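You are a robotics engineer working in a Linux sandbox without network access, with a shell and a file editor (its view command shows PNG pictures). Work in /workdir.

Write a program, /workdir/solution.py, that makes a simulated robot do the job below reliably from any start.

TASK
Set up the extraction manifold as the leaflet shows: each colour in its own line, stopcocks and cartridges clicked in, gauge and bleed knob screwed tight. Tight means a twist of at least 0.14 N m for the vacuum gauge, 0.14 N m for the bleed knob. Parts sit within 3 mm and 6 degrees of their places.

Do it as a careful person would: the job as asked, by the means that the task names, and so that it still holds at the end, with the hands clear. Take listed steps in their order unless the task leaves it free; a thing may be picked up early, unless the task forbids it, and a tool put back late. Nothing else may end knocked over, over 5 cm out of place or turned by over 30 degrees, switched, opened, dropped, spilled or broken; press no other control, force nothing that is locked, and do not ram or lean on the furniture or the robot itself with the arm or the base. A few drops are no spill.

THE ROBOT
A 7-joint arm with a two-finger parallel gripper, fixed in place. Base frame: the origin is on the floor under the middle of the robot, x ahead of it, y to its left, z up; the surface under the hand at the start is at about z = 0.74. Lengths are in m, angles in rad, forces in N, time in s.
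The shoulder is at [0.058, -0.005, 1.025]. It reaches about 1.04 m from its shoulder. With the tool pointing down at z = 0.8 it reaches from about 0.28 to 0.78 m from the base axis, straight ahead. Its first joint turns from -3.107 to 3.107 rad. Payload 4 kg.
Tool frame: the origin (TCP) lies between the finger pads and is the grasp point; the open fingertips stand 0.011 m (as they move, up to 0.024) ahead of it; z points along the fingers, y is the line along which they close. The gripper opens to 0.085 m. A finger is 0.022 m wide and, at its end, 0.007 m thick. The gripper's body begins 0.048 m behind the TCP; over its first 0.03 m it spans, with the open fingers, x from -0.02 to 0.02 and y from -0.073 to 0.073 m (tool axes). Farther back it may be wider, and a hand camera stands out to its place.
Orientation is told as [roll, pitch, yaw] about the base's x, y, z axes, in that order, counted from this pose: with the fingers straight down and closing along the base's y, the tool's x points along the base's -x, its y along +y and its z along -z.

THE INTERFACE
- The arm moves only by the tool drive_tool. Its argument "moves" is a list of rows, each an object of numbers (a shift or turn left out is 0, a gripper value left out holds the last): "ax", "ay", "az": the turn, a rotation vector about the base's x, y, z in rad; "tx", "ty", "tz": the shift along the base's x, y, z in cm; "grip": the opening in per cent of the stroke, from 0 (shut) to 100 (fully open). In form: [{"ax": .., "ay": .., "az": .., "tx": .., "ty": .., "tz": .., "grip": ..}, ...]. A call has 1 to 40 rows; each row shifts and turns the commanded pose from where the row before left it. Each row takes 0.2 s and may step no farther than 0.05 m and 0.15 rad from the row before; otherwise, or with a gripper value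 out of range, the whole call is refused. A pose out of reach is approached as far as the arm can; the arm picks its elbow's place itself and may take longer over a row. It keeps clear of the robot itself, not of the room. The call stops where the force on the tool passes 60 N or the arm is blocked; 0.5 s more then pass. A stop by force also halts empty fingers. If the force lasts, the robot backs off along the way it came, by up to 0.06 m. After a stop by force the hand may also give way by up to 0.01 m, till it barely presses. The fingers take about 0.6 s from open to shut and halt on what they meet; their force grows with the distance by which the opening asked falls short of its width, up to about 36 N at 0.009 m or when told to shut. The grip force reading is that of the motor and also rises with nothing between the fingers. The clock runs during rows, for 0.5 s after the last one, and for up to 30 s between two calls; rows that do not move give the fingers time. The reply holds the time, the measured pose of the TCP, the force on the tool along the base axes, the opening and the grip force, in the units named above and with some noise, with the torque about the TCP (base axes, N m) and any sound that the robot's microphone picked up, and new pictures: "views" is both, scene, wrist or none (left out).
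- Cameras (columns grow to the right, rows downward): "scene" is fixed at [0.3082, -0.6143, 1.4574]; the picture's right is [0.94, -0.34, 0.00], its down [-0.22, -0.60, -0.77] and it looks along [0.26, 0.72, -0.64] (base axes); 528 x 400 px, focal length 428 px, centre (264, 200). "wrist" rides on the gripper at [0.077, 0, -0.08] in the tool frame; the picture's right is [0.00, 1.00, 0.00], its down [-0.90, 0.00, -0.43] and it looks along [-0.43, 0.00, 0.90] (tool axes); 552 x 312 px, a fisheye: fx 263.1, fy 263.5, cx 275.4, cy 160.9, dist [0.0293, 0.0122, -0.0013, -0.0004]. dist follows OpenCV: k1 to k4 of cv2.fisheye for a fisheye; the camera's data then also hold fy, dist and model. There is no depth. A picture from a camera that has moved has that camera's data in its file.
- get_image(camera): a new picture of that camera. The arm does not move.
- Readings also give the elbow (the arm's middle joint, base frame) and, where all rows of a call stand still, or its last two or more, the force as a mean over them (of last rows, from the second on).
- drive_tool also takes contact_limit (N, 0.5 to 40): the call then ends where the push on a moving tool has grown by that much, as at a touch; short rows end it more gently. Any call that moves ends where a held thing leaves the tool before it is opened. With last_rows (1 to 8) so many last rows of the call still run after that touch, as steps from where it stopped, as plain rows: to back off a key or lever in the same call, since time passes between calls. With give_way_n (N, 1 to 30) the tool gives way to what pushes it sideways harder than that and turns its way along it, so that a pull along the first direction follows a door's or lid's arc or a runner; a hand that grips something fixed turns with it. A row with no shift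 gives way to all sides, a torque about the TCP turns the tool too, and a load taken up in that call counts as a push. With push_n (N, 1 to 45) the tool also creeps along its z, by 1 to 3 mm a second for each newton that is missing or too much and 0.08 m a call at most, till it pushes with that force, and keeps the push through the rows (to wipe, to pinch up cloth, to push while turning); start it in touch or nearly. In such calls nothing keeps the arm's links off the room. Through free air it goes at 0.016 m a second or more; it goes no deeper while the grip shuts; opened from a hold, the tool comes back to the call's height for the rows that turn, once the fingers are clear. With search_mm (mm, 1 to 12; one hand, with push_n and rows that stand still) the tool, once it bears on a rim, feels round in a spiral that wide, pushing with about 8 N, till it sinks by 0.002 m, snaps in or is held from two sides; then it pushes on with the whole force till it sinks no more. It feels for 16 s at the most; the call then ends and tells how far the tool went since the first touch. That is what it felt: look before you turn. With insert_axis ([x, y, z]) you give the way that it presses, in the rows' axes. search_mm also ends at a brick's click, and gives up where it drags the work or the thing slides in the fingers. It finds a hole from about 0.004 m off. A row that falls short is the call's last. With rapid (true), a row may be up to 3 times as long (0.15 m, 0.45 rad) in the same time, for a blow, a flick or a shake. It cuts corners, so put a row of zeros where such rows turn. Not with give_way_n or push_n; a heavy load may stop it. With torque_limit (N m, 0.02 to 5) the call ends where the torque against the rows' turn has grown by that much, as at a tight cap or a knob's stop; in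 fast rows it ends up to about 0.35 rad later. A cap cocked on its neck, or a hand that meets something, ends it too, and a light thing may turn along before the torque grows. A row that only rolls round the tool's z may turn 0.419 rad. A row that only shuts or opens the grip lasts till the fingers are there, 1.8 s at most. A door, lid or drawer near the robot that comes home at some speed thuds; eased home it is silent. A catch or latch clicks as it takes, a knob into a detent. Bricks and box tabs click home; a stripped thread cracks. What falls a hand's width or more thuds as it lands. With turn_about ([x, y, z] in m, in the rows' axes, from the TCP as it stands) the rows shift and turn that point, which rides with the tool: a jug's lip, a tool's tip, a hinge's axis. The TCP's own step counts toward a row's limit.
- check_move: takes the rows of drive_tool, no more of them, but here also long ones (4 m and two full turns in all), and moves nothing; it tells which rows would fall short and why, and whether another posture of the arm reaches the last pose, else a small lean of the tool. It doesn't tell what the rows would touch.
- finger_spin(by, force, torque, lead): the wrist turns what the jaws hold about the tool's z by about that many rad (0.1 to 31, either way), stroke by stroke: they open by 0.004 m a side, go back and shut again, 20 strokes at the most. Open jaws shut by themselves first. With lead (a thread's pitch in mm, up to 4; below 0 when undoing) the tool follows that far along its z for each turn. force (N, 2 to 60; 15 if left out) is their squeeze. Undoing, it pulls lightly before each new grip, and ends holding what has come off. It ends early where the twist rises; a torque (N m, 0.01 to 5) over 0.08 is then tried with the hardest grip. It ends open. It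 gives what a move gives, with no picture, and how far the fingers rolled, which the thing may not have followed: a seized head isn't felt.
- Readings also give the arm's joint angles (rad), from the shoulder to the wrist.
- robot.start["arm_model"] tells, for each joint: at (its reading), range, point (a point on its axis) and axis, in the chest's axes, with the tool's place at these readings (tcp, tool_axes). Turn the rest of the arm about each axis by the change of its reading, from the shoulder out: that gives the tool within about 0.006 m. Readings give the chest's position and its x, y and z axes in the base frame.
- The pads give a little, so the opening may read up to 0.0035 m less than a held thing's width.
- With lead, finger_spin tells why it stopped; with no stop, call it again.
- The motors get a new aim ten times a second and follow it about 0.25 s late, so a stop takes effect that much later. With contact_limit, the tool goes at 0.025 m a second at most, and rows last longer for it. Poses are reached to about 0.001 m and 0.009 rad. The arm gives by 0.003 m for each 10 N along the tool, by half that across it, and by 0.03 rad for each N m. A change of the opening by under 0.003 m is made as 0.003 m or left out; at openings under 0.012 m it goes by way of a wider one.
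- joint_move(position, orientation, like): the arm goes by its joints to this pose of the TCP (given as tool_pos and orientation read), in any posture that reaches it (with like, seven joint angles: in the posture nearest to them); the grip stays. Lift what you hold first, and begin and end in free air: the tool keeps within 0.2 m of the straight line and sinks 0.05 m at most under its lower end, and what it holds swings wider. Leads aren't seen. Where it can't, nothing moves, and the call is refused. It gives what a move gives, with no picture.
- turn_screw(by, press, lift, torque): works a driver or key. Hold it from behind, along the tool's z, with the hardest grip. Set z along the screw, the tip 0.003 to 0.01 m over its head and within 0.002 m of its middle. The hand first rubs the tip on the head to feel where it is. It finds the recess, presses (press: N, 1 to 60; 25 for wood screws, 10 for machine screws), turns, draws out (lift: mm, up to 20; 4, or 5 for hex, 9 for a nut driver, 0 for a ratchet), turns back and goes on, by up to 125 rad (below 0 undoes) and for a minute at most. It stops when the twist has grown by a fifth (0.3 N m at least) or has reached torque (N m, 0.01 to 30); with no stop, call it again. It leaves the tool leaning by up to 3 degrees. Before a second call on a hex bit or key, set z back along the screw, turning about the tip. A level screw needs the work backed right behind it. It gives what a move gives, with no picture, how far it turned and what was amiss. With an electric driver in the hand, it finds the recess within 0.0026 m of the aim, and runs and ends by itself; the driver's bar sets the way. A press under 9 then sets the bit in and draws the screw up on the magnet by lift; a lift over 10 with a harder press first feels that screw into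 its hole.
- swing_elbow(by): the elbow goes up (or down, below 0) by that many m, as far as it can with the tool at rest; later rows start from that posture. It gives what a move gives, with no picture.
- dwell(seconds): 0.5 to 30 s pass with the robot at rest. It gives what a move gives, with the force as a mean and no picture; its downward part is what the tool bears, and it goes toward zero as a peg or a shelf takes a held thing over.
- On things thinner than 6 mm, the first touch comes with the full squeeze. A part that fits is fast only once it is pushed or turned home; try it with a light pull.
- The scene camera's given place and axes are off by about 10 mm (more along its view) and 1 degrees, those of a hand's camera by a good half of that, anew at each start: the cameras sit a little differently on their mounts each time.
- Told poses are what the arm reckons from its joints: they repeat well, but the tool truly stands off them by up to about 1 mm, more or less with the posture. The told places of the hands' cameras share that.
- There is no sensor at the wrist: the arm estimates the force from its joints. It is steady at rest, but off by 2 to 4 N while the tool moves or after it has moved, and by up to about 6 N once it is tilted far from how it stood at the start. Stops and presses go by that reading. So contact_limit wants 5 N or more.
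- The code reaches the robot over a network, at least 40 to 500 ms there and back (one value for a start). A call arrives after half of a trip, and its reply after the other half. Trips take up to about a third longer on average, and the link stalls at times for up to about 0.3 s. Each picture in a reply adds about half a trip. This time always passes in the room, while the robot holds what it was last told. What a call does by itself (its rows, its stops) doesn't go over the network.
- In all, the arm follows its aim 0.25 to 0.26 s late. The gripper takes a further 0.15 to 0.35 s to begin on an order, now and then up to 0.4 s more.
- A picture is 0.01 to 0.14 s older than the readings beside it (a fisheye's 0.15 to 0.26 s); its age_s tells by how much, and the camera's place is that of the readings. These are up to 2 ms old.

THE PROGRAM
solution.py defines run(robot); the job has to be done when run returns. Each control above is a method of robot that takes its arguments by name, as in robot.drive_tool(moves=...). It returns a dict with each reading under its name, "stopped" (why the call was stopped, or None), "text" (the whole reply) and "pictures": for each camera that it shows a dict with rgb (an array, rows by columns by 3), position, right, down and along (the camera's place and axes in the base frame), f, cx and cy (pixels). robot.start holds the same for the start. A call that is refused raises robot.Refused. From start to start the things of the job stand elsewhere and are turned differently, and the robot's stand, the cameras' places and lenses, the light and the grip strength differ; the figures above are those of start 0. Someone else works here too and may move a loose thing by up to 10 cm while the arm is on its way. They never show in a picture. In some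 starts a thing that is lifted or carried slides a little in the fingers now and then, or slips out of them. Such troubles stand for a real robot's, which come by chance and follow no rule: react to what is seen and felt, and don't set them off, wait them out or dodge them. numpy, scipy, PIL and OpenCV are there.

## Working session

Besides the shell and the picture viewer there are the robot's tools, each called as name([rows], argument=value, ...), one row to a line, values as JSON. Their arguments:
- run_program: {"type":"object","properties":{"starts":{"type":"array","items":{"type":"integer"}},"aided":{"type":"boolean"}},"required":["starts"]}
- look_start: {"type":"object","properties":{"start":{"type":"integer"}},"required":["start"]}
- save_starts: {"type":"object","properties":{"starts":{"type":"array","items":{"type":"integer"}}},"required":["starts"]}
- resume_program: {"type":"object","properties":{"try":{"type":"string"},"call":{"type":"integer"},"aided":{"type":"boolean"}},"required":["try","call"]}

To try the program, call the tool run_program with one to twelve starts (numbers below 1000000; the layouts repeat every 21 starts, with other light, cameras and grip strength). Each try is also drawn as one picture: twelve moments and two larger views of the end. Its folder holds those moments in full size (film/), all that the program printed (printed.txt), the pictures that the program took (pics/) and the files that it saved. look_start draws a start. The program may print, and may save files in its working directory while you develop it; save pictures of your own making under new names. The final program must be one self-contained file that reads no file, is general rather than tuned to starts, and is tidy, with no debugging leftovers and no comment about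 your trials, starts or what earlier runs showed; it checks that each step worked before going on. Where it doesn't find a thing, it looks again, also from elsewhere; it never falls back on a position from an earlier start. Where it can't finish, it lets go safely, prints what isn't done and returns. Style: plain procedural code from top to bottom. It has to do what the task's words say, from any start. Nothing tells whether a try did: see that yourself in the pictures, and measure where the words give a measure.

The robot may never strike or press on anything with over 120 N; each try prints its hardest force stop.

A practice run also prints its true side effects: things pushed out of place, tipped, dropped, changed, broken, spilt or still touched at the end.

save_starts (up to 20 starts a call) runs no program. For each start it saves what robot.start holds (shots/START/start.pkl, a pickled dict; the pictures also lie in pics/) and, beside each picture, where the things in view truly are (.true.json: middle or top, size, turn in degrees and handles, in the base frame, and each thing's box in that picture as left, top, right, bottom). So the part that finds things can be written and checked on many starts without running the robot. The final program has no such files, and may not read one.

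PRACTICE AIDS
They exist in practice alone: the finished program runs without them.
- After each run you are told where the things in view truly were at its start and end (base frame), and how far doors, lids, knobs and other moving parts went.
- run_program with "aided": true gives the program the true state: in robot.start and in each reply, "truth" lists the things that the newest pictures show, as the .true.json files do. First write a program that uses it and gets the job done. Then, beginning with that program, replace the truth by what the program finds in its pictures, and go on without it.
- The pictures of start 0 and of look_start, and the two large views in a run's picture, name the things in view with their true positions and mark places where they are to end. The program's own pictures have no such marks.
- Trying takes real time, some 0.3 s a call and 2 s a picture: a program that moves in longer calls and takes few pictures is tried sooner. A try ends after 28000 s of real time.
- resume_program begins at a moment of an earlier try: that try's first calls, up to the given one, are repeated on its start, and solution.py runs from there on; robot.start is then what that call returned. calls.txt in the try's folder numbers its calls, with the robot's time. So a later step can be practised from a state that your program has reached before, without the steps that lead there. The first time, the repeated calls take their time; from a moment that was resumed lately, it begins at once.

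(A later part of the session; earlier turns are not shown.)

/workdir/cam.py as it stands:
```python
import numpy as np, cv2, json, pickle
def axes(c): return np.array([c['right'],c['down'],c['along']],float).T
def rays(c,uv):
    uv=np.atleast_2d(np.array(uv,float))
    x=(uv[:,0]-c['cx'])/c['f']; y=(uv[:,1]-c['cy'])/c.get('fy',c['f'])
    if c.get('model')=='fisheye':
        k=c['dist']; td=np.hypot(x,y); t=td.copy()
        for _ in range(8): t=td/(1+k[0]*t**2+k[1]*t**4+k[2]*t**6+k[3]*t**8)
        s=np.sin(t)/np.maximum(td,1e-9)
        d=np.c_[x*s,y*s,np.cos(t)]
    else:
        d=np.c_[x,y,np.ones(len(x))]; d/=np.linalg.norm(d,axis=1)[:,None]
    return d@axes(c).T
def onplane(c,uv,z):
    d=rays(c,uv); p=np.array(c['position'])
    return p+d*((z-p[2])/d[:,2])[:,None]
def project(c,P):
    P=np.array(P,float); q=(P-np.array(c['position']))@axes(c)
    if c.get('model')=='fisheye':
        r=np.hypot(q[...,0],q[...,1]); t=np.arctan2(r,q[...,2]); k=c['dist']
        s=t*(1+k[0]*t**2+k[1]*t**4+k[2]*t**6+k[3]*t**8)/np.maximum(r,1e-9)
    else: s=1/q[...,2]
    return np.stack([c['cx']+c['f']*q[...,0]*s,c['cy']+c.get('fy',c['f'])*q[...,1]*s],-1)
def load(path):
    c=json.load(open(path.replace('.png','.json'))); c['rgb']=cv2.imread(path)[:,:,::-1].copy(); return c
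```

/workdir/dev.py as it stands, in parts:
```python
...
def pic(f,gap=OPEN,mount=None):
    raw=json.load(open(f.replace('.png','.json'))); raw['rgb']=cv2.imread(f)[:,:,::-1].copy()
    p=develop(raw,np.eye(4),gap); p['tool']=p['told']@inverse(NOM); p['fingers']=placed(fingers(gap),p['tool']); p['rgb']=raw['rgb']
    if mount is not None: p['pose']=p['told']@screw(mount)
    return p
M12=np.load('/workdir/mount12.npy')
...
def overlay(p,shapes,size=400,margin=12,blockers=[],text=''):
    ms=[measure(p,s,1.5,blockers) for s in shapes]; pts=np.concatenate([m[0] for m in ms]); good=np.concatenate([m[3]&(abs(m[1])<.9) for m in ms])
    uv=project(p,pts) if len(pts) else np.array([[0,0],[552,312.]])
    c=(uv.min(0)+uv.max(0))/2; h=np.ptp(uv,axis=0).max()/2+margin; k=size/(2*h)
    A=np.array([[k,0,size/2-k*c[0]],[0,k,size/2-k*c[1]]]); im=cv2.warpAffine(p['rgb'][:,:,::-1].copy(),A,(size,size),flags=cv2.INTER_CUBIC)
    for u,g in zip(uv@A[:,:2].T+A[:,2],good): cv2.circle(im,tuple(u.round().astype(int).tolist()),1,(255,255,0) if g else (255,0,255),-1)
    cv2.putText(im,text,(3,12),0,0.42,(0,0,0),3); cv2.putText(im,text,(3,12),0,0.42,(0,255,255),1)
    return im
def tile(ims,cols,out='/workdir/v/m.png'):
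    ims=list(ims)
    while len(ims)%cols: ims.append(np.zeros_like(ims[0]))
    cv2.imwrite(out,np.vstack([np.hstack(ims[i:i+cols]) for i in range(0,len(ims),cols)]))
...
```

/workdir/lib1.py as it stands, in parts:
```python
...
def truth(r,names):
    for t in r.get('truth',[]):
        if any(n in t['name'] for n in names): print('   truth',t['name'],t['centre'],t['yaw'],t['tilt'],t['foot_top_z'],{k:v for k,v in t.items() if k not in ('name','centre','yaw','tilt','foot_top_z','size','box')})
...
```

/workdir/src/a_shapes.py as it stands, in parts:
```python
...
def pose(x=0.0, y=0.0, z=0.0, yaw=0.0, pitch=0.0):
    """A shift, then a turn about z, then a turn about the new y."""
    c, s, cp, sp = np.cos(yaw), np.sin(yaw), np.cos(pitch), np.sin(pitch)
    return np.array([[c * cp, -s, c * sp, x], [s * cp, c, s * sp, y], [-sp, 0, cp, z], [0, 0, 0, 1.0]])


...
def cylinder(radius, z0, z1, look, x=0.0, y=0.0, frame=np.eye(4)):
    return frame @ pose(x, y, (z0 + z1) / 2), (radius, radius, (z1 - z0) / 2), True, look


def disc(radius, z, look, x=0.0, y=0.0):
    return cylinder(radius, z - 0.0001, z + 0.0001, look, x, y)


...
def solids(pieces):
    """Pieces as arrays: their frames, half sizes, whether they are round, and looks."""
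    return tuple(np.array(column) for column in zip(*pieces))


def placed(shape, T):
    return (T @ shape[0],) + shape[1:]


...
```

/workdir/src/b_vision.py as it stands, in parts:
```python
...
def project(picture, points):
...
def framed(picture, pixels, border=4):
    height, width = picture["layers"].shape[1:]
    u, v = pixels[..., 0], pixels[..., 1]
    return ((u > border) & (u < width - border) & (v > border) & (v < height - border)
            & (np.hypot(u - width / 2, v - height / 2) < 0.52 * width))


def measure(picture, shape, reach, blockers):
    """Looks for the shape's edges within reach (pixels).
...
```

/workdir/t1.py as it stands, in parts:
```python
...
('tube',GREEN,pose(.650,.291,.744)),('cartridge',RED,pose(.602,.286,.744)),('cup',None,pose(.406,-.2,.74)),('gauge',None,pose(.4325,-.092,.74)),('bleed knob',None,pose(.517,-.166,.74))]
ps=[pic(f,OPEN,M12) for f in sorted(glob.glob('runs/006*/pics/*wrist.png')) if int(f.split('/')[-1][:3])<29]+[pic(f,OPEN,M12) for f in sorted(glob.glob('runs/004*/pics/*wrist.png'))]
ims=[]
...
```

```bash
cd /workdir && ls runs shots/0 shots/0/pics start0/pics runs/016_start3 runs/016_start3/pics && cat mont.py mos.py && python3 -c "
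import json
t=json.load(open('runs/016_start3/truth.json'))
print(type(t)); 
for x in (t if isinstance(t,list) else t.values()): print(x)
"
```

```text
runs:
002_start1
003_start12
004_start12
005_start12
006_start12
007_start12
008_start12
009_start12
010_start12
011_start12
012_start12
013_start12
014_start12
015_start12
016_start0
016_start1
016_start10
016_start2
016_start3
016_start4
016_start5
016_start6
016_start7
016_start8
016_start9
017_start11
017_start12
017_start13
017_start14
017_start15
017_start16
017_start17
017_start18
017_start19
018_start0

runs/016_start3:
calls.txt
film
film.png
pics
printed.txt
solution.py
truth.json

runs/016_start3/pics:
000_scene.json
000_scene.png
000_wrist.json
000_wrist.png
003_wrist.json
003_wrist.png
004_wrist.json
004_wrist.png
005_wrist.json
005_wrist.png
006_wrist.json
006_wrist.png
008_wrist.json
008_wrist.png
009_wrist.json
009_wrist.png
010_wrist.json
010_wrist.png
012_wrist.json
012_wrist.png
013_wrist.json
013_wrist.png
014_wrist.json
014_wrist.png
016_wrist.json
016_wrist.png
017_wrist.json
017_wrist.png

shots/0:
pics
start.pkl

shots/0/pics:
000_scene.json
000_scene.png
000_scene.true.json
000_wrist.json
000_wrist.png
000_wrist.true.json

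start0/pics:
000_scene.json
000_scene.png
000_wrist.json
000_wrist.png
import sys,cv2,numpy as np,glob
def mont(files,out,cols=3,scale=1,rot=False):
    ims=[]
    for f in files:
        im=cv2.imread(f)
        if rot: im=im[::-1,::-1].copy()
        if scale!=1: im=cv2.resize(im,None,fx=scale,fy=scale,interpolation=cv2.INTER_CUBIC)
        cv2.putText(im,f.split('/')[-1][:-4],(3,14),0,0.45,(255,0,255),1); ims.append(im)
    h=max(i.shape[0] for i in ims); w=max(i.shape[1] for i in ims)
    ims=[cv2.copyMakeBorder(i,0,h-i.shape[0],0,w-i.shape[1],0) for i in ims]
    while len(ims)%cols: ims.append(np.zeros_like(ims[0]))
    cv2.imwrite(out,np.vstack([np.hstack(ims[i:i+cols]) for i in range(0,len(ims),cols)]))
if __name__=='__main__':
    mont(sys.argv[4:],'v/m.png',int(sys.argv[1]),float(sys.argv[2]),sys.argv[3]=='r')
from cam import *
import glob,sys
def views(s):
    d=glob.glob(f'runs/01[67]_start{s}')[0]
    return [load(f) for f in sorted(glob.glob(d+'/pics/*wrist.png'))]
def mosaic(cs,z=0.74,res=0.002,xr=(0.15,1.05),yr=(-0.75,0.75)):
    xs=np.arange(xr[1],xr[0],-res); ys=np.arange(yr[1],yr[0],-res)
    P=np.stack(np.broadcast_arrays(xs[:,None],ys[None],z),-1); acc=0; W=0
    for c in cs:
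        uv=project(c,P).astype(np.float32); u,v=uv[...,0],uv[...,1]
        ok=(u>5)&(u<546)&(v>2)&(v<309)&~((v>200)&(abs(abs(u-272)-165)<90))&(v<285)
        d=np.linalg.norm((P-c['position'])[...,:2],axis=-1); w=ok*np.exp(-d/0.012)+1e-30
        acc=acc+cv2.remap(c['rgb'],u,v,cv2.INTER_LINEAR)*(w*ok)[...,None]; W=W+w
    im=(acc/W[...,None]).astype(np.uint8)[:,:,::-1].copy()
    for x in np.arange(0.2,1.01,0.1):
        for y in np.arange(-0.7,0.71,0.1): cv2.circle(im,(int((yr[1]-y)/res),int((xr[1]-x)/res)),2 if abs(y)<1e-6 or abs(x-.5)<1e-6 else 1,(255,0,255),-1)
    t=np.linspace(-1.2,1.2,100); cv2.polylines(im,[np.c_[(yr[1]-.77*np.sin(t))/res,(xr[1]-.77*np.cos(t))/res].astype(np.int32)],0,(255,255,0),1)
    return im
if __name__=='__main__':
    ims=[]
    for s in map(int,sys.argv[1:]):
        im=mosaic(views(s),res=0.0024); cv2.putText(im,str(s),(5,25),0,0.9,(0,255,255),2); ims.append(im)
    while len(ims)%3: ims.append(ims[0]*0)
    cv2.imwrite('v/m.png',np.vstack([np.hstack(ims[i:i+3]) for i in range(0,len(ims),3)]))
<class 'list'>
{'name': 'glass vacuum chamber', 'centre': [0.66, 0.138, 0.794], 'size': [0.279, 0.118, 0.108], 'yaw': 81.0, 'tilt': 0, 'foot_top_z': [0.74, 0.848]}
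{'name': 'tube carrier', 'centre': [0.45, 0.391, 0.783], 'size': [0.197, 0.069, 0.086], 'yaw': -143.0, 'tilt': 0, 'foot_top_z': [0.74, 0.826]}
{'name': 'chamber lid', 'centre': [0.445, 0.195, 0.76], 'size': [0.224, 0.096, 0.041], 'yaw': 9.0, 'tilt': 0, 'foot_top_z': [0.74, 0.781]}
{'name': 'collection tube', 'centre': [0.663, 0.405, 0.784], 'size': [0.016, 0.016, 0.08], 'yaw': -118.0, 'tilt': 0, 'foot_top_z': [0.744, 0.824]}
{'name': 'sample cup', 'centre': [0.418, -0.25, 0.764], 'size': [0.029, 0.029, 0.048], 'yaw': 25.0, 'tilt': 0, 'foot_top_z': [0.74, 0.788]}
{'name': 'collection tube', 'centre': [0.705, 0.487, 0.784], 'size': [0.016, 0.016, 0.08], 'yaw': -118.0, 'tilt': 0, 'foot_top_z': [0.744, 0.824]}
{'name': 'sample cup', 'centre': [0.536, 0.041, 0.764], 'size': [0.029, 0.029, 0.048], 'yaw': 56.0, 'tilt': 0, 'foot_top_z': [0.74, 0.788]}
{'name': 'collection tube', 'centre': [0.641, 0.364, 0.784], 'size': [0.016, 0.016, 0.08], 'yaw': -118.0, 'tilt': 0, 'foot_top_z': [0.744, 0.824]}
{'name': 'sample cup', 'centre': [0.722, -0.242, 0.764], 'size': [0.029, 0.029, 0.048], 'yaw': -118.0, 'tilt': 0, 'foot_top_z': [0.74, 0.788]}
{'name': 'collection tube', 'centre': [0.684, 0.446, 0.784], 'size': [0.016, 0.016, 0.08], 'yaw': -118.0, 'tilt': 0, 'foot_top_z': [0.744, 0.824]}
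{'name': 'sample cup', 'centre': [0.405, 0.087, 0.764], 'size': [0.029, 0.029, 0.048], 'yaw': 61.0, 'tilt': 0, 'foot_top_z': [0.74, 0.788]}
{'name': 'stopcock', 'centre': [0.541, -0.156, 0.746], 'size': [0.014, 0.021, 0.035], 'yaw': -150.0, 'tilt': 90, 'foot_top_z': [0.736, 0.756]}
{'name': 'sorbent cartridge', 'centre': [0.599, 0.387, 0.779], 'size': [0.016, 0.016, 0.07], 'yaw': -118.0, 'tilt': 0, 'foot_top_z': [0.744, 0.814]}
{'name': 'stopcock', 'centre': [0.745, -0.149, 0.746], 'size': [0.014, 0.021, 0.035], 'yaw': -25.0, 'tilt': 90, 'foot_top_z': [0.736, 0.756]}
{'name': 'sorbent cartridge', 'centre': [0.62, 0.427, 0.779], 'size': [0.016, 0.016, 0.07], 'yaw': -118.0, 'tilt': 0, 'foot_top_z': [0.744, 0.814]}
{'name': 'stopcock', 'centre': [0.562, -0.206, 0.746], 'size': [0.014, 0.021, 0.035], 'yaw': 145.0, 'tilt': 90, 'foot_top_z': [0.736, 0.756]}
```

View /workdir/start0/pics/000_scene.png

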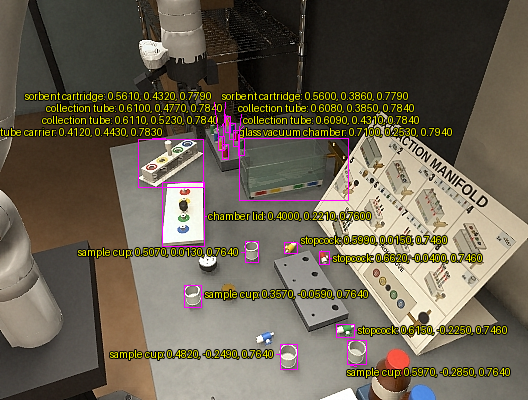

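```bash
cd /workdir && python3 mos.py 0 3 5 7 10 15 && cp v/m.png v/a.png && python3 mont.py 3 1 n runs/016_start5/pics/0{03,04,05,06,08,09,10,12,13,14,16,17}_wrist.png
```

```text
[ WARN:0@0.007] global loadsave.cpp:275 findDecoder imread_('runs/016_start5/pics/003_wrist.png'): can't open/read file: check file path/integrity
Traceback (most recent call last):
  File "/workdir/mont.py", line 14, in <module>
    mont(sys.argv[4:],'v/m.png',int(sys.argv[1]),float(sys.argv[2]),sys.argv[3]=='r')
    ~~~~^^^^^^^^^^^^^^^^^^^^^^^^^^^^^^^^^^^^^^^^^^^^^^^^^^^^^^^^^^^^^^^^^^^^^^^^^^^^^
  File "/workdir/mont.py", line 9, in mont
    h=max(i.shape[0] for i in ims); w=max(i.shape[1] for i in ims)
  File "/workdir/mont.py", line 9, in <genexpr>
    h=max(i.shape[0] for i in ims); w=max(i.shape[1] for i in ims)
          ^^^^^^^
AttributeError: 'NoneType' object has no attribute 'shape'
```

View /workdir/v/a.png

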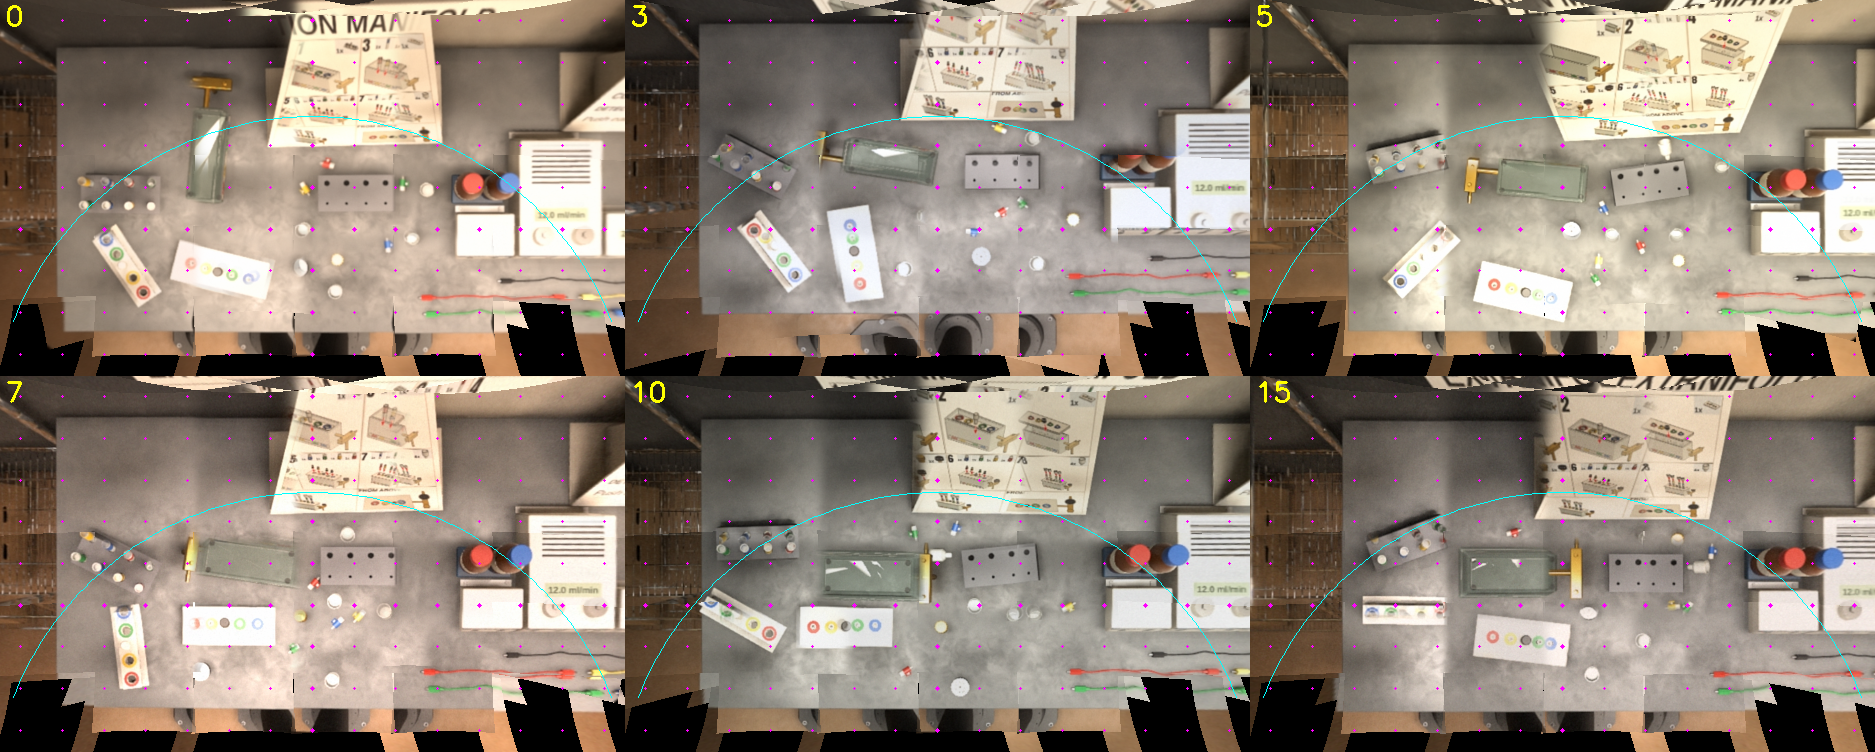

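View /workdir/v/m.png

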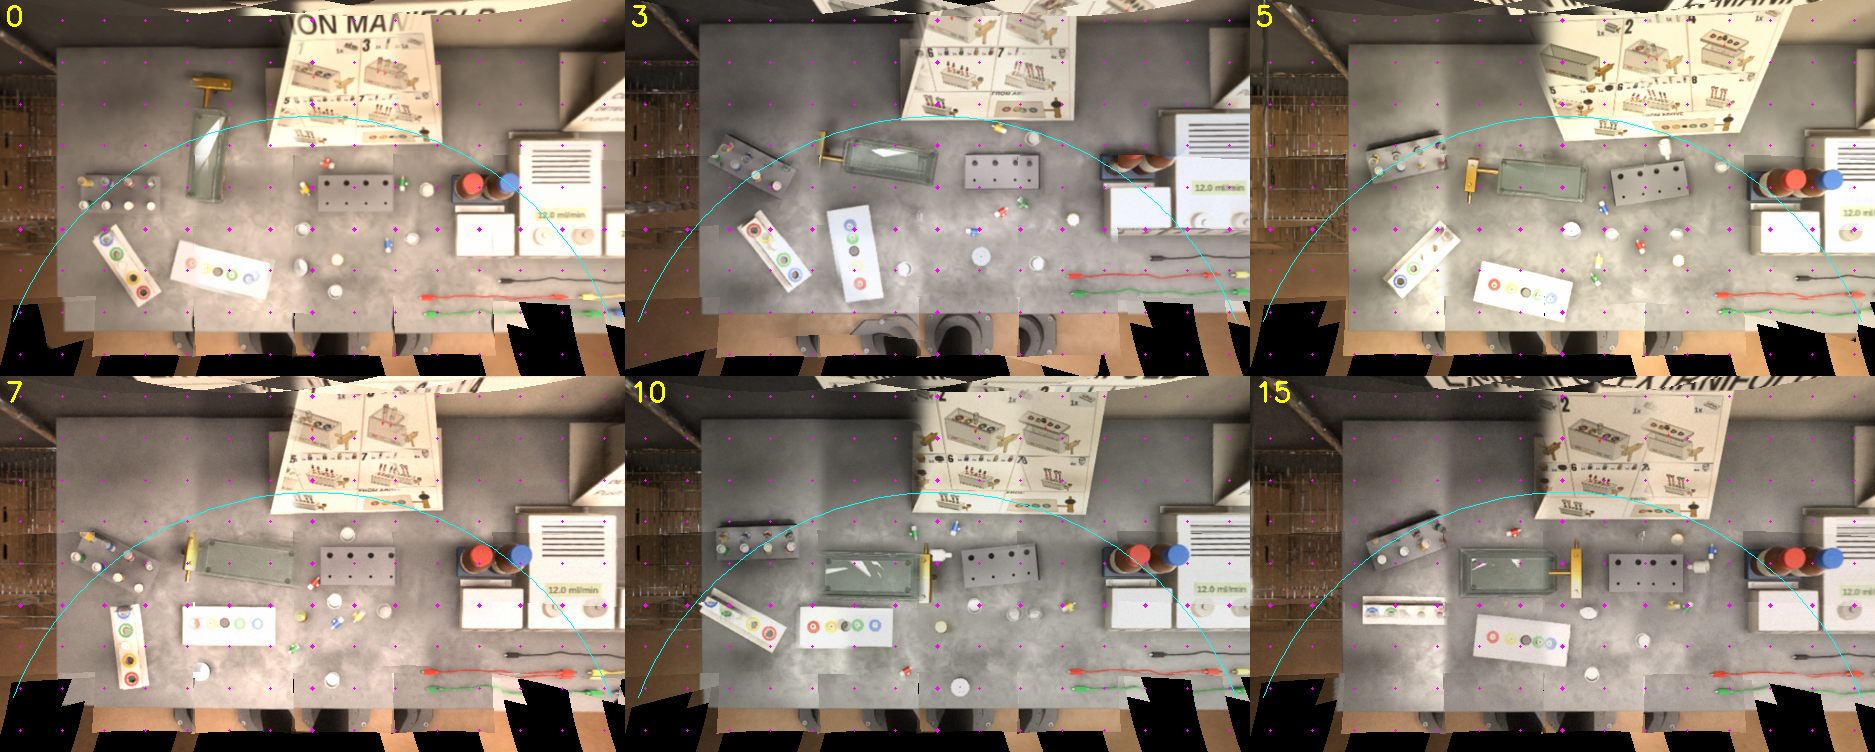

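```bash
cd /workdir && python3 mont.py 3 1 n $(ls runs/016_start5/pics/*_wrist.png | tail -12)
```

```text
(no output)
```

View /workdir/v/m.png

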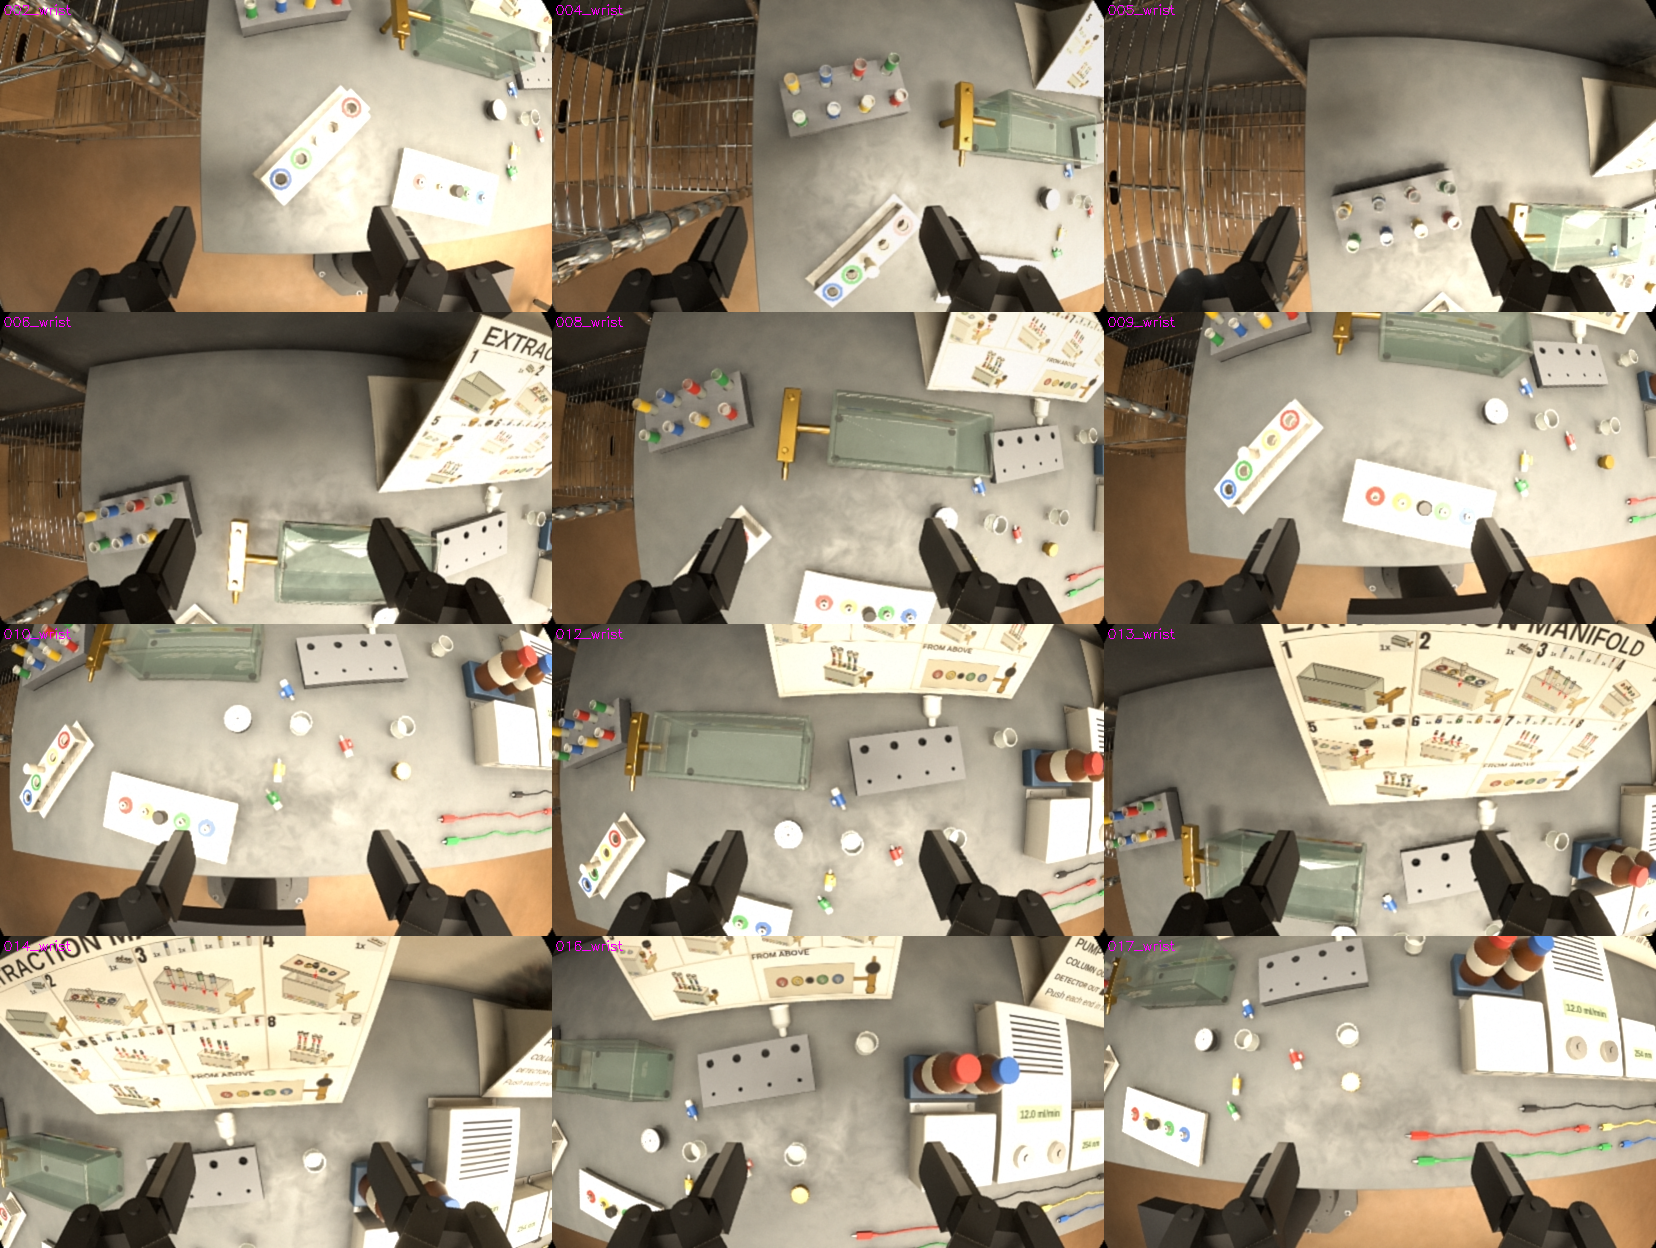

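```bash
cd /workdir && cat > t2.py <<'E'
from dev import *
D=np.radians
ps=[pic(f,OPEN,M12) for f in sorted(glob.glob('runs/006*/pics/*wrist.png')) if int(f.split('/')[-1][:3])<29]+[pic(f,OPEN,M12) for f in sorted(glob.glob('runs/004*/pics/*wrist.png'))]
def crop(p,q,h,size=300):
    d=np.linalg.norm(p['pose'][:3,3]-q); c=project(p,q); k=size/(2*h/d*263)
    A=np.array([[k,0,size/2-k*c[0]],[0,k,size/2-k*c[1]]]); im=cv2.warpAffine(p['rgb'][:,:,::-1].copy(),A,(size,size),flags=cv2.INTER_CUBIC)
    e=p['pose'][:3,3]-q; cv2.putText(im,'%.0f deg %.2f'%(np.degrees(np.arccos(e[2]/d)),d),(3,12),0,.45,(255,0,255),1); return im
if __name__=='__main__':
  ims=[]
  for q,h in [((.4325,-.092,.755),.03),((.517,-.166,.753),.025),((.406,-.2,.765),.035),((.626,.31,.78),.12),((.3876,.3226,.785),.07)]:
    q=np.array(q); ok=[p for p in ps if framed(p,project(p,q),40) and project(p,q)[1]<215 and np.linalg.norm(p['pose'][:3,3]-q)<.3]
    ok.sort(key=lambda p:-(p['pose'][2,3]-q[2])/np.linalg.norm(p['pose'][:3,3]-q))
    for i in np.linspace(0,len(ok)-1,5).round().astype(int): ims.append(crop(ok[i],q,h))
  tile(ims,5)
E
python3 t2.py
```

```text
(no output)
```

View /workdir/v/m.png

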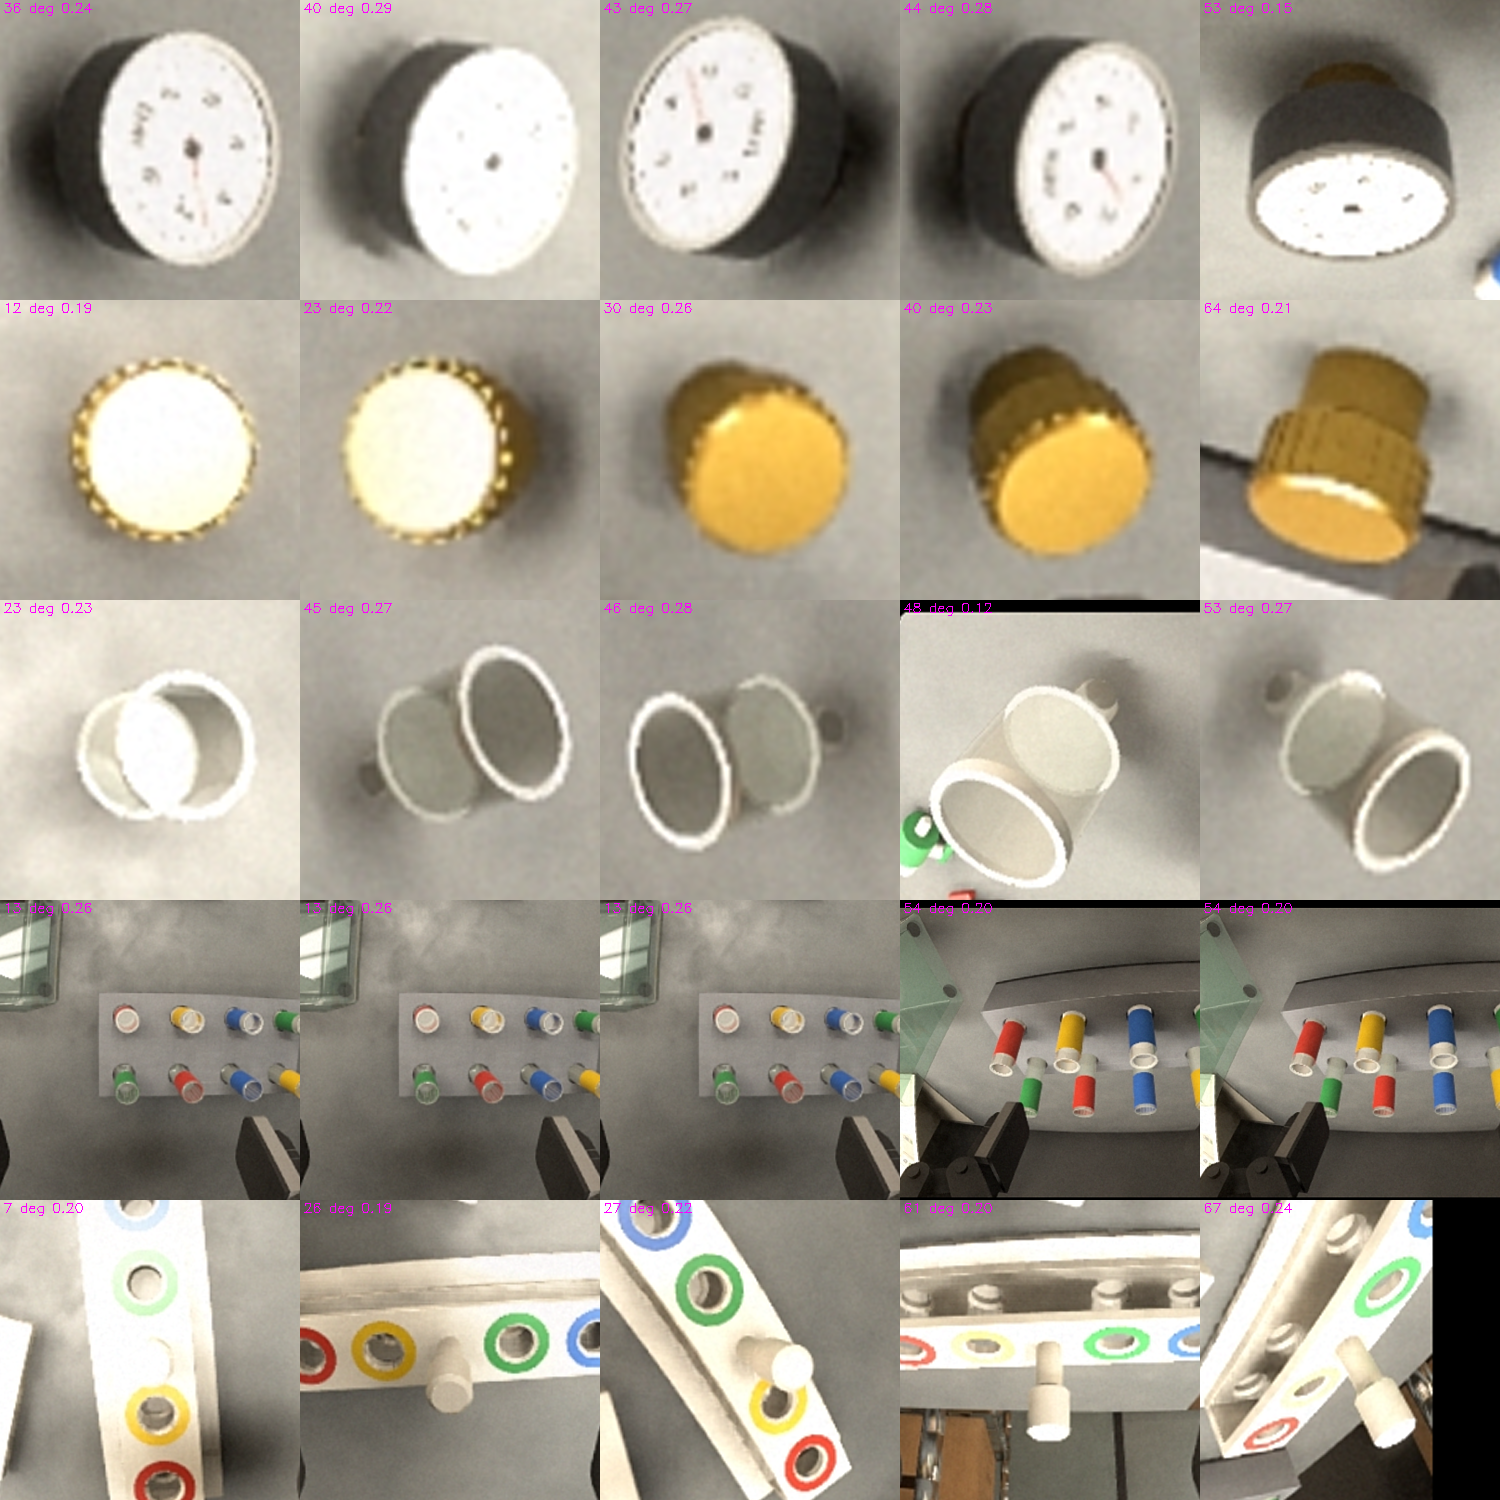

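```bash
cd /workdir && cat > t3.py <<'E'
from t2 import *
from scipy.optimize import minimize
def tune(name,make,x0,T,q,blockers=[],n=7,maxd=.3,yaw=False,size=250):
    q=np.array(q); ok=[p for p in ps if framed(p,project(p,q),30) and project(p,q)[1]<215 and np.linalg.norm(p['pose'][:3,3]-q)<maxd]
    ok.sort(key=lambda p:np.linalg.norm(p['pose'][:3,3]-q)); ok=ok[:n]
    x=np.r_[np.array(x0,float),0,0,0]
    def sh(x): return placed(solids(make(*(x[:-3]/1000))),T@pose(x[-3]/1000,x[-2]/1000,0,x[-1]/100*yaw))
    def cost(x,reach):
        c=[]
        for p in ok:
            _,o,_,f=measure(p,sh(x),reach,blockers); c.append(np.where(f,o*o/(o*o+(reach/3)**2),1))
        return np.concatenate(c).mean()
    for reach,st in((4,1.),(3,.6),(2,.3),(2,.15)):
        for it in range(3):
            for i in range(len(x)-(not yaw)):
                e=np.eye(len(x))[i]*st; a,b,c=cost(x-e,reach),cost(x,reach),cost(x+e,reach)
                x=x+e*(np.clip((a-c)/(2*(a+c-2*b)),-1,1) if a+c>2*b else np.sign(a-c))
    print(name,len(ok),x.round(2),round(cost(x,2),3))
    return [overlay(p,[sh(x)],size=size,blockers=blockers) for p in (ok+ok)[:6]]
ims=[]
ims+=tune('gauge',lambda rb,z0,z1,r,rd:[cylinder(rb,0,z0,PLAIN),cylinder(r,z0,z1,DARK),disc(rd,z1+.0001,BRIGHT)],[10,12,28,20,19.5],pose(.4325,-.092,.74),(.4325,-.092,.755))
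ims+=tune('knob',lambda rb,z0,z1,r:[cylinder(rb,0,z0,YELLOW),cylinder(r,z0,z1,YELLOW)],[10,12,25,13.5],pose(.517,-.166,.74),(.517,-.166,.755))
ims+=tune('cup',lambda r,ri,z1,rf,zf:[disc(r,z1,BRIGHT),disc(ri,z1+.0001,PLAIN),disc(rf,zf,BRIGHT)],[14.5,12.5,48,13.5,20],pose(.406,-.2,.74),(.406,-.2,.765))
rk=[placed(solids([box(-.089,.089,-.044,.044,0,.034,PLAIN)]),pose(.626,.357,.74,D(90)))]
ims+=tune('tube',lambda r,z0,z1:[cylinder(r,z0,z1,GREEN),disc(r-.0003,z1+.0002,PALE)],[8,52,79],pose(.650,.291,.744),(.650,.291,.81),rk)
ims+=tune('cart',lambda r,z0,z1,rt,zt:[cylinder(r,z0,z1,RED),cylinder(rt,z1,zt,PALE)],[8,32,62,8,70],pose(.602,.286,.744),(.602,.286,.8),rk)
ims+=tune('lid',lambda r,z,rk,zk,a,b,rp:[box(-a,a,-b,b,z-.0003,z-.0001,BRIGHT),cylinder(rk,z,zk,DARK)]+[disc(r,z,c,x) for c,x in enumerate(LINES)]+[cylinder(rp,z,.027,PALE,x) for x in LINES],[14.25,18.5,11,41,112,48,6],pose(.3936,.1385,.74,D(-105.4)),(.3936,.1385,.76),yaw=True)
tile(ims,6)
E
time python3 t3.py
```

```text
gauge 5 [10.   13.51 28.15 19.92 20.11  0.11 -0.33  0.  ] 0.354
knob 7 [10.11 13.73 25.61 13.72  0.24 -0.35  0.  ] 0.377
cup 6 [15.22 12.66 47.42 14.45 19.78  1.36 -0.58  0.  ] 0.337
tube 2 [ 8.21 52.56 78.14 -0.77  0.74  0.  ] 0.358
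cart 4 [ 7.91 34.63 62.86  8.04 70.71 -0.77  1.04  0.  ] 0.298
lid 6 [ 14.32  18.33  10.64  38.39 111.39  47.8    6.31   0.03   0.01   0.22] 0.356
real	0m15.274s
user	0m15.171s
sys	0m0.147s
```

View /workdir/v/m.png

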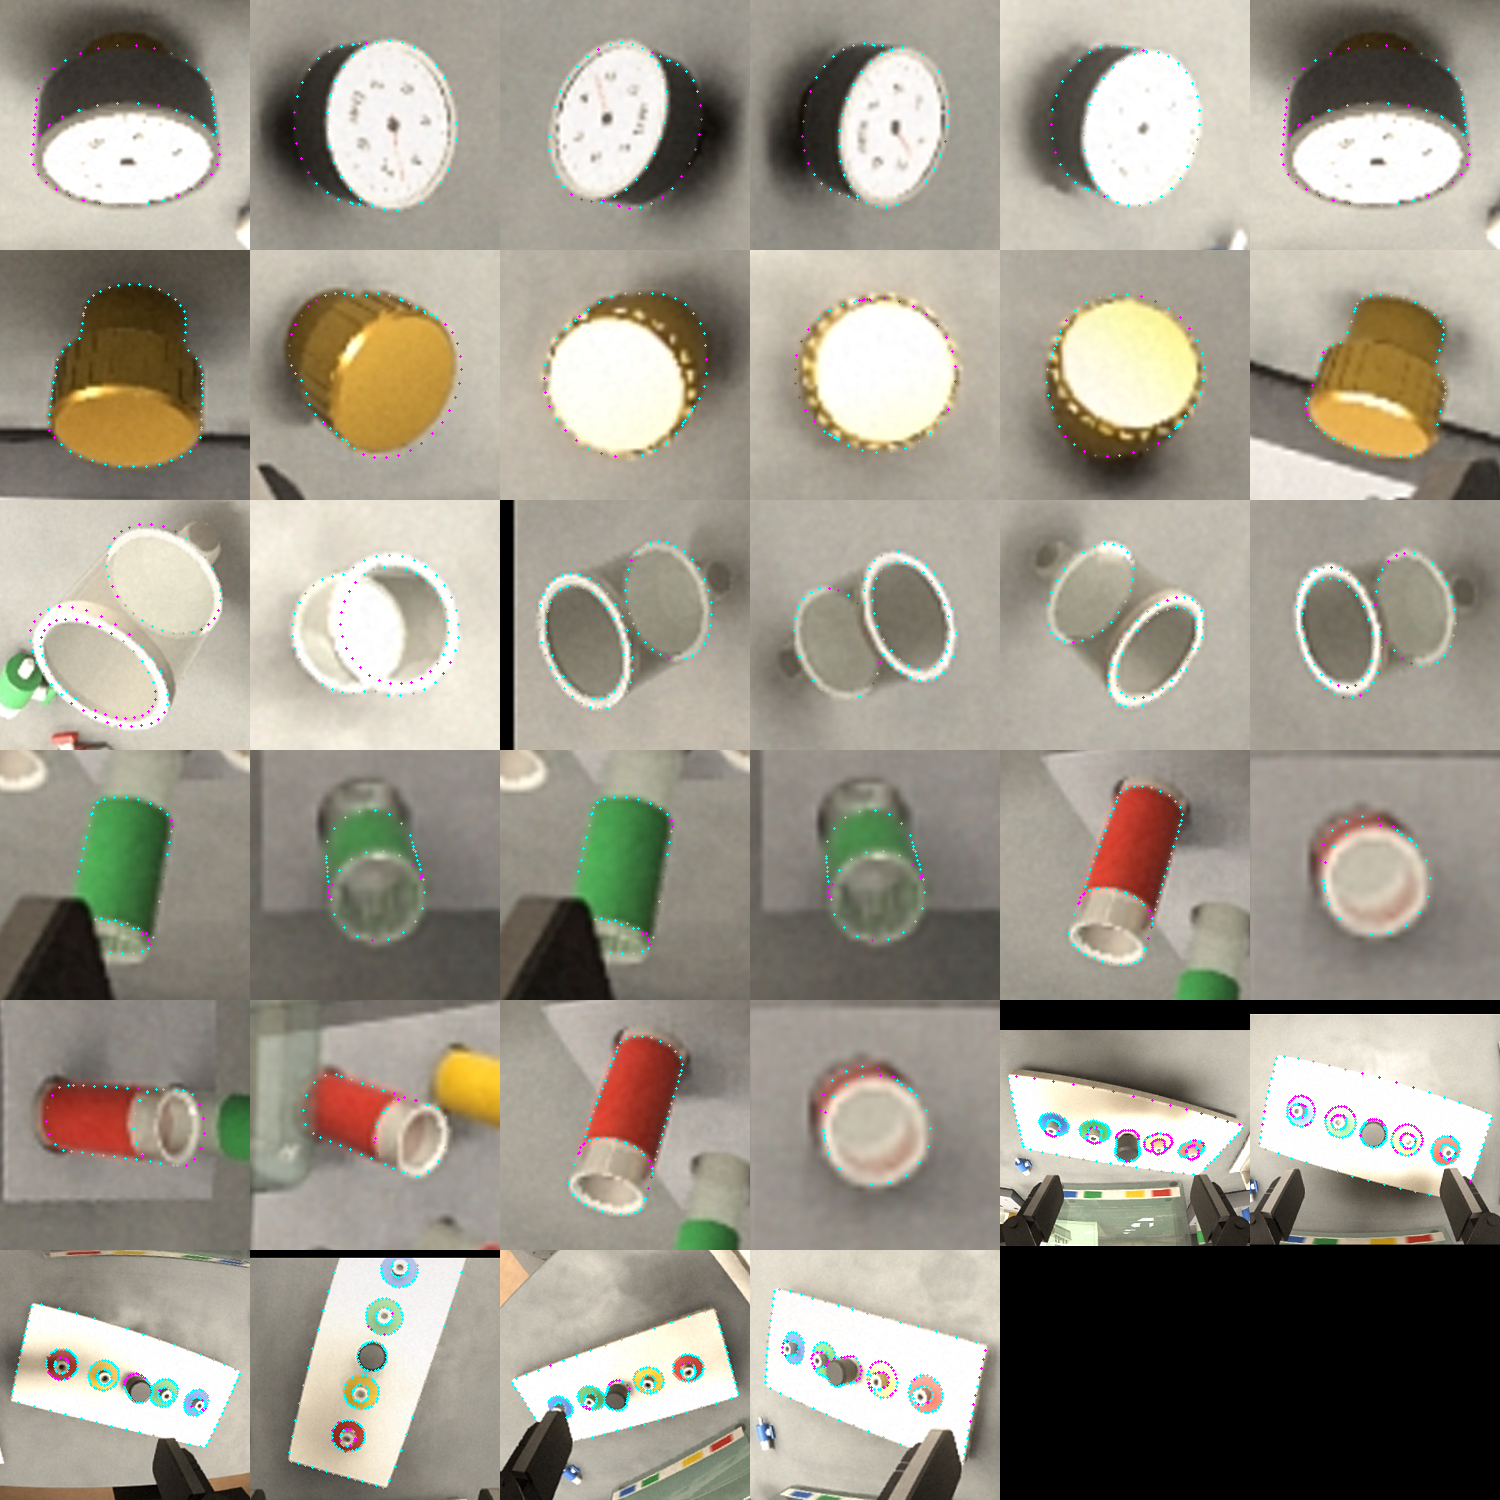

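```bash
cd /workdir && python3 - <<'E'
import json,glob,numpy as np
for s in range(20):
    t=json.load(open(glob.glob(f'runs/01[67]_start{s}/truth.json')[0]))
    out=[]
    for x in t:
        n=x['name'];c=np.array(x['centre'])
        if 'chamber' in n and 'lid' not in n:
            y=np.radians(x['yaw']);R=np.array([[np.cos(y),-np.sin(y)],[np.sin(y),np.cos(y)]]);o=c[:2]-R@[.0315,.01]
            out.append('ch (%.2f %.2f %d) ports %.2f %.2f studs %.2f %.2f'%(*o,x['yaw'],*[np.linalg.norm(o+R@q) for q in([-.072,0],[.072,0],[.16,-.036],[.16,.032])]))
        if n=='stopcock' and (x['tilt']!=90 or c[2]>.748) or 'cup' in n and (x['tilt']!=0 or c[2]>.765): out.append(f"{n[-4:]} {c} t{x['tilt']} {x['foot_top_z']}")
    r=lambda k:max([np.hypot(*x['centre'][:2]) for x in t if k in x['name']]+[0])
    print(s,'r tube %.2f cock %.2f cup %.2f carr %.2f lid %.2f'%(r('collection'),r('stopcock'),r('cup'),r('carrier'),r('lid')),'|'.join(out))
E
```

```text
0 r tube 0.80 cock 0.66 cup 0.66 carr 0.60 lid 0.46 ch (0.68 0.25 -5) ports 0.66 0.79 studs 0.86 0.88
1 r tube 0.82 cock 0.66 cup 0.70 carr 0.54 lid 0.44 ch (0.64 0.10 93) ports 0.64 0.66 studs 0.72 0.65
2 r tube 0.83 cock 0.75 cup 0.79 carr 0.58 lid 0.46 ch (0.63 0.14 -91) ports 0.66 0.63 studs 0.59 0.66
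3 r tube 0.86 cock 0.76 cup 0.76 carr 0.60 lid 0.49 ch (0.66 0.11 81) ports 0.65 0.70 studs 0.77 0.71
4 r tube 0.76 cock 0.69 cup 0.76 carr 0.50 lid 0.45 ch (0.64 0.18 -82) ports 0.68 0.66 studs 0.63 0.70
5 r tube 0.81 cock 0.50 cup 0.75 carr 0.55 lid 0.36 ch (0.62 0.05 85) ports 0.61 0.63 studs 0.70 0.64| cup [ 0.687 -0.248  0.754] t65 [0.726, 0.783]|cock [ 0.421 -0.084  0.75 ] t90 [0.737, 0.762]|cock [ 0.379 -0.076  0.75 ] t90 [0.737, 0.762]
6 r tube 0.85 cock 0.67 cup 0.72 carr 0.58 lid 0.54 ch (0.69 0.20 -10) ports 0.66 0.79 studs 0.86 0.88
7 r tube 0.83 cock 0.55 cup 0.68 carr 0.60 lid 0.50 ch (0.60 0.16 82) ports 0.60 0.65 studs 0.73 0.67
8 r tube 0.83 cock 0.75 cup 0.80 carr 0.62 lid 0.45 ch (0.63 0.12 -91) ports 0.67 0.64 studs 0.60 0.66
9 r tube 0.81 cock 0.71 cup 0.68 carr 0.61 lid 0.40 ch (0.59 0.14 -86) ports 0.62 0.60 studs 0.56 0.63
10 r tube 0.84 cock 0.67 cup 0.62 carr 0.66 lid 0.50 ch (0.57 0.17 -91) ports 0.62 0.58 studs 0.53 0.60| cup [ 0.617 -0.011  0.754] t90 [0.737, 0.771]
11 r tube 0.72 cock 0.68 cup 0.70 carr 0.55 lid 0.39 ch (0.58 0.11 -90) ports 0.61 0.58 studs 0.55 0.61
12 r tube 0.77 cock 0.70 cup 0.72 carr 0.50 lid 0.42 ch (0.56 0.12 -87) ports 0.59 0.57 studs 0.53 0.60
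13 r tube 0.82 cock 0.72 cup 0.68 carr 0.61 lid 0.49 ch (0.58 0.16 -90) ports 0.62 0.59 studs 0.54 0.61
14 r tube 0.71 cock 0.69 cup 0.58 carr 0.45 lid 0.43 ch (0.62 0.03 -92) ports 0.63 0.62 studs 0.59 0.66
15 r tube 0.78 cock 0.69 cup 0.70 carr 0.62 lid 0.43 ch (0.58 0.11 -90) ports 0.61 0.58 studs 0.55 0.61| cup [ 0.595 -0.33   0.754] t65 [0.729, 0.78]
16 r tube 0.75 cock 0.58 cup 0.79 carr 0.50 lid 0.39 ch (0.58 0.09 -92) ports 0.61 0.58 studs 0.54 0.61
17 r tube 0.81 cock 0.71 cup 0.84 carr 0.58 lid 0.44 ch (0.58 -0.09 -90) ports 0.58 0.60 studs 0.60 0.66|cock [ 0.609 -0.345  0.77 ] t4 [0.751, 0.788]
18 r tube 0.69 cock 0.85 cup 0.67 carr 0.44 lid 0.48 ch (0.75 0.18 -85) ports 0.79 0.76 studs 0.73 0.80
19 r tube 0.68 cock 0.50 cup 0.70 carr 0.84 lid 0.39 ch (0.61 0.07 -91) ports 0.63 0.61 studs 0.58 0.65| cup [ 0.669 -0.194  0.77 ] t2 [0.745, 0.795]
```

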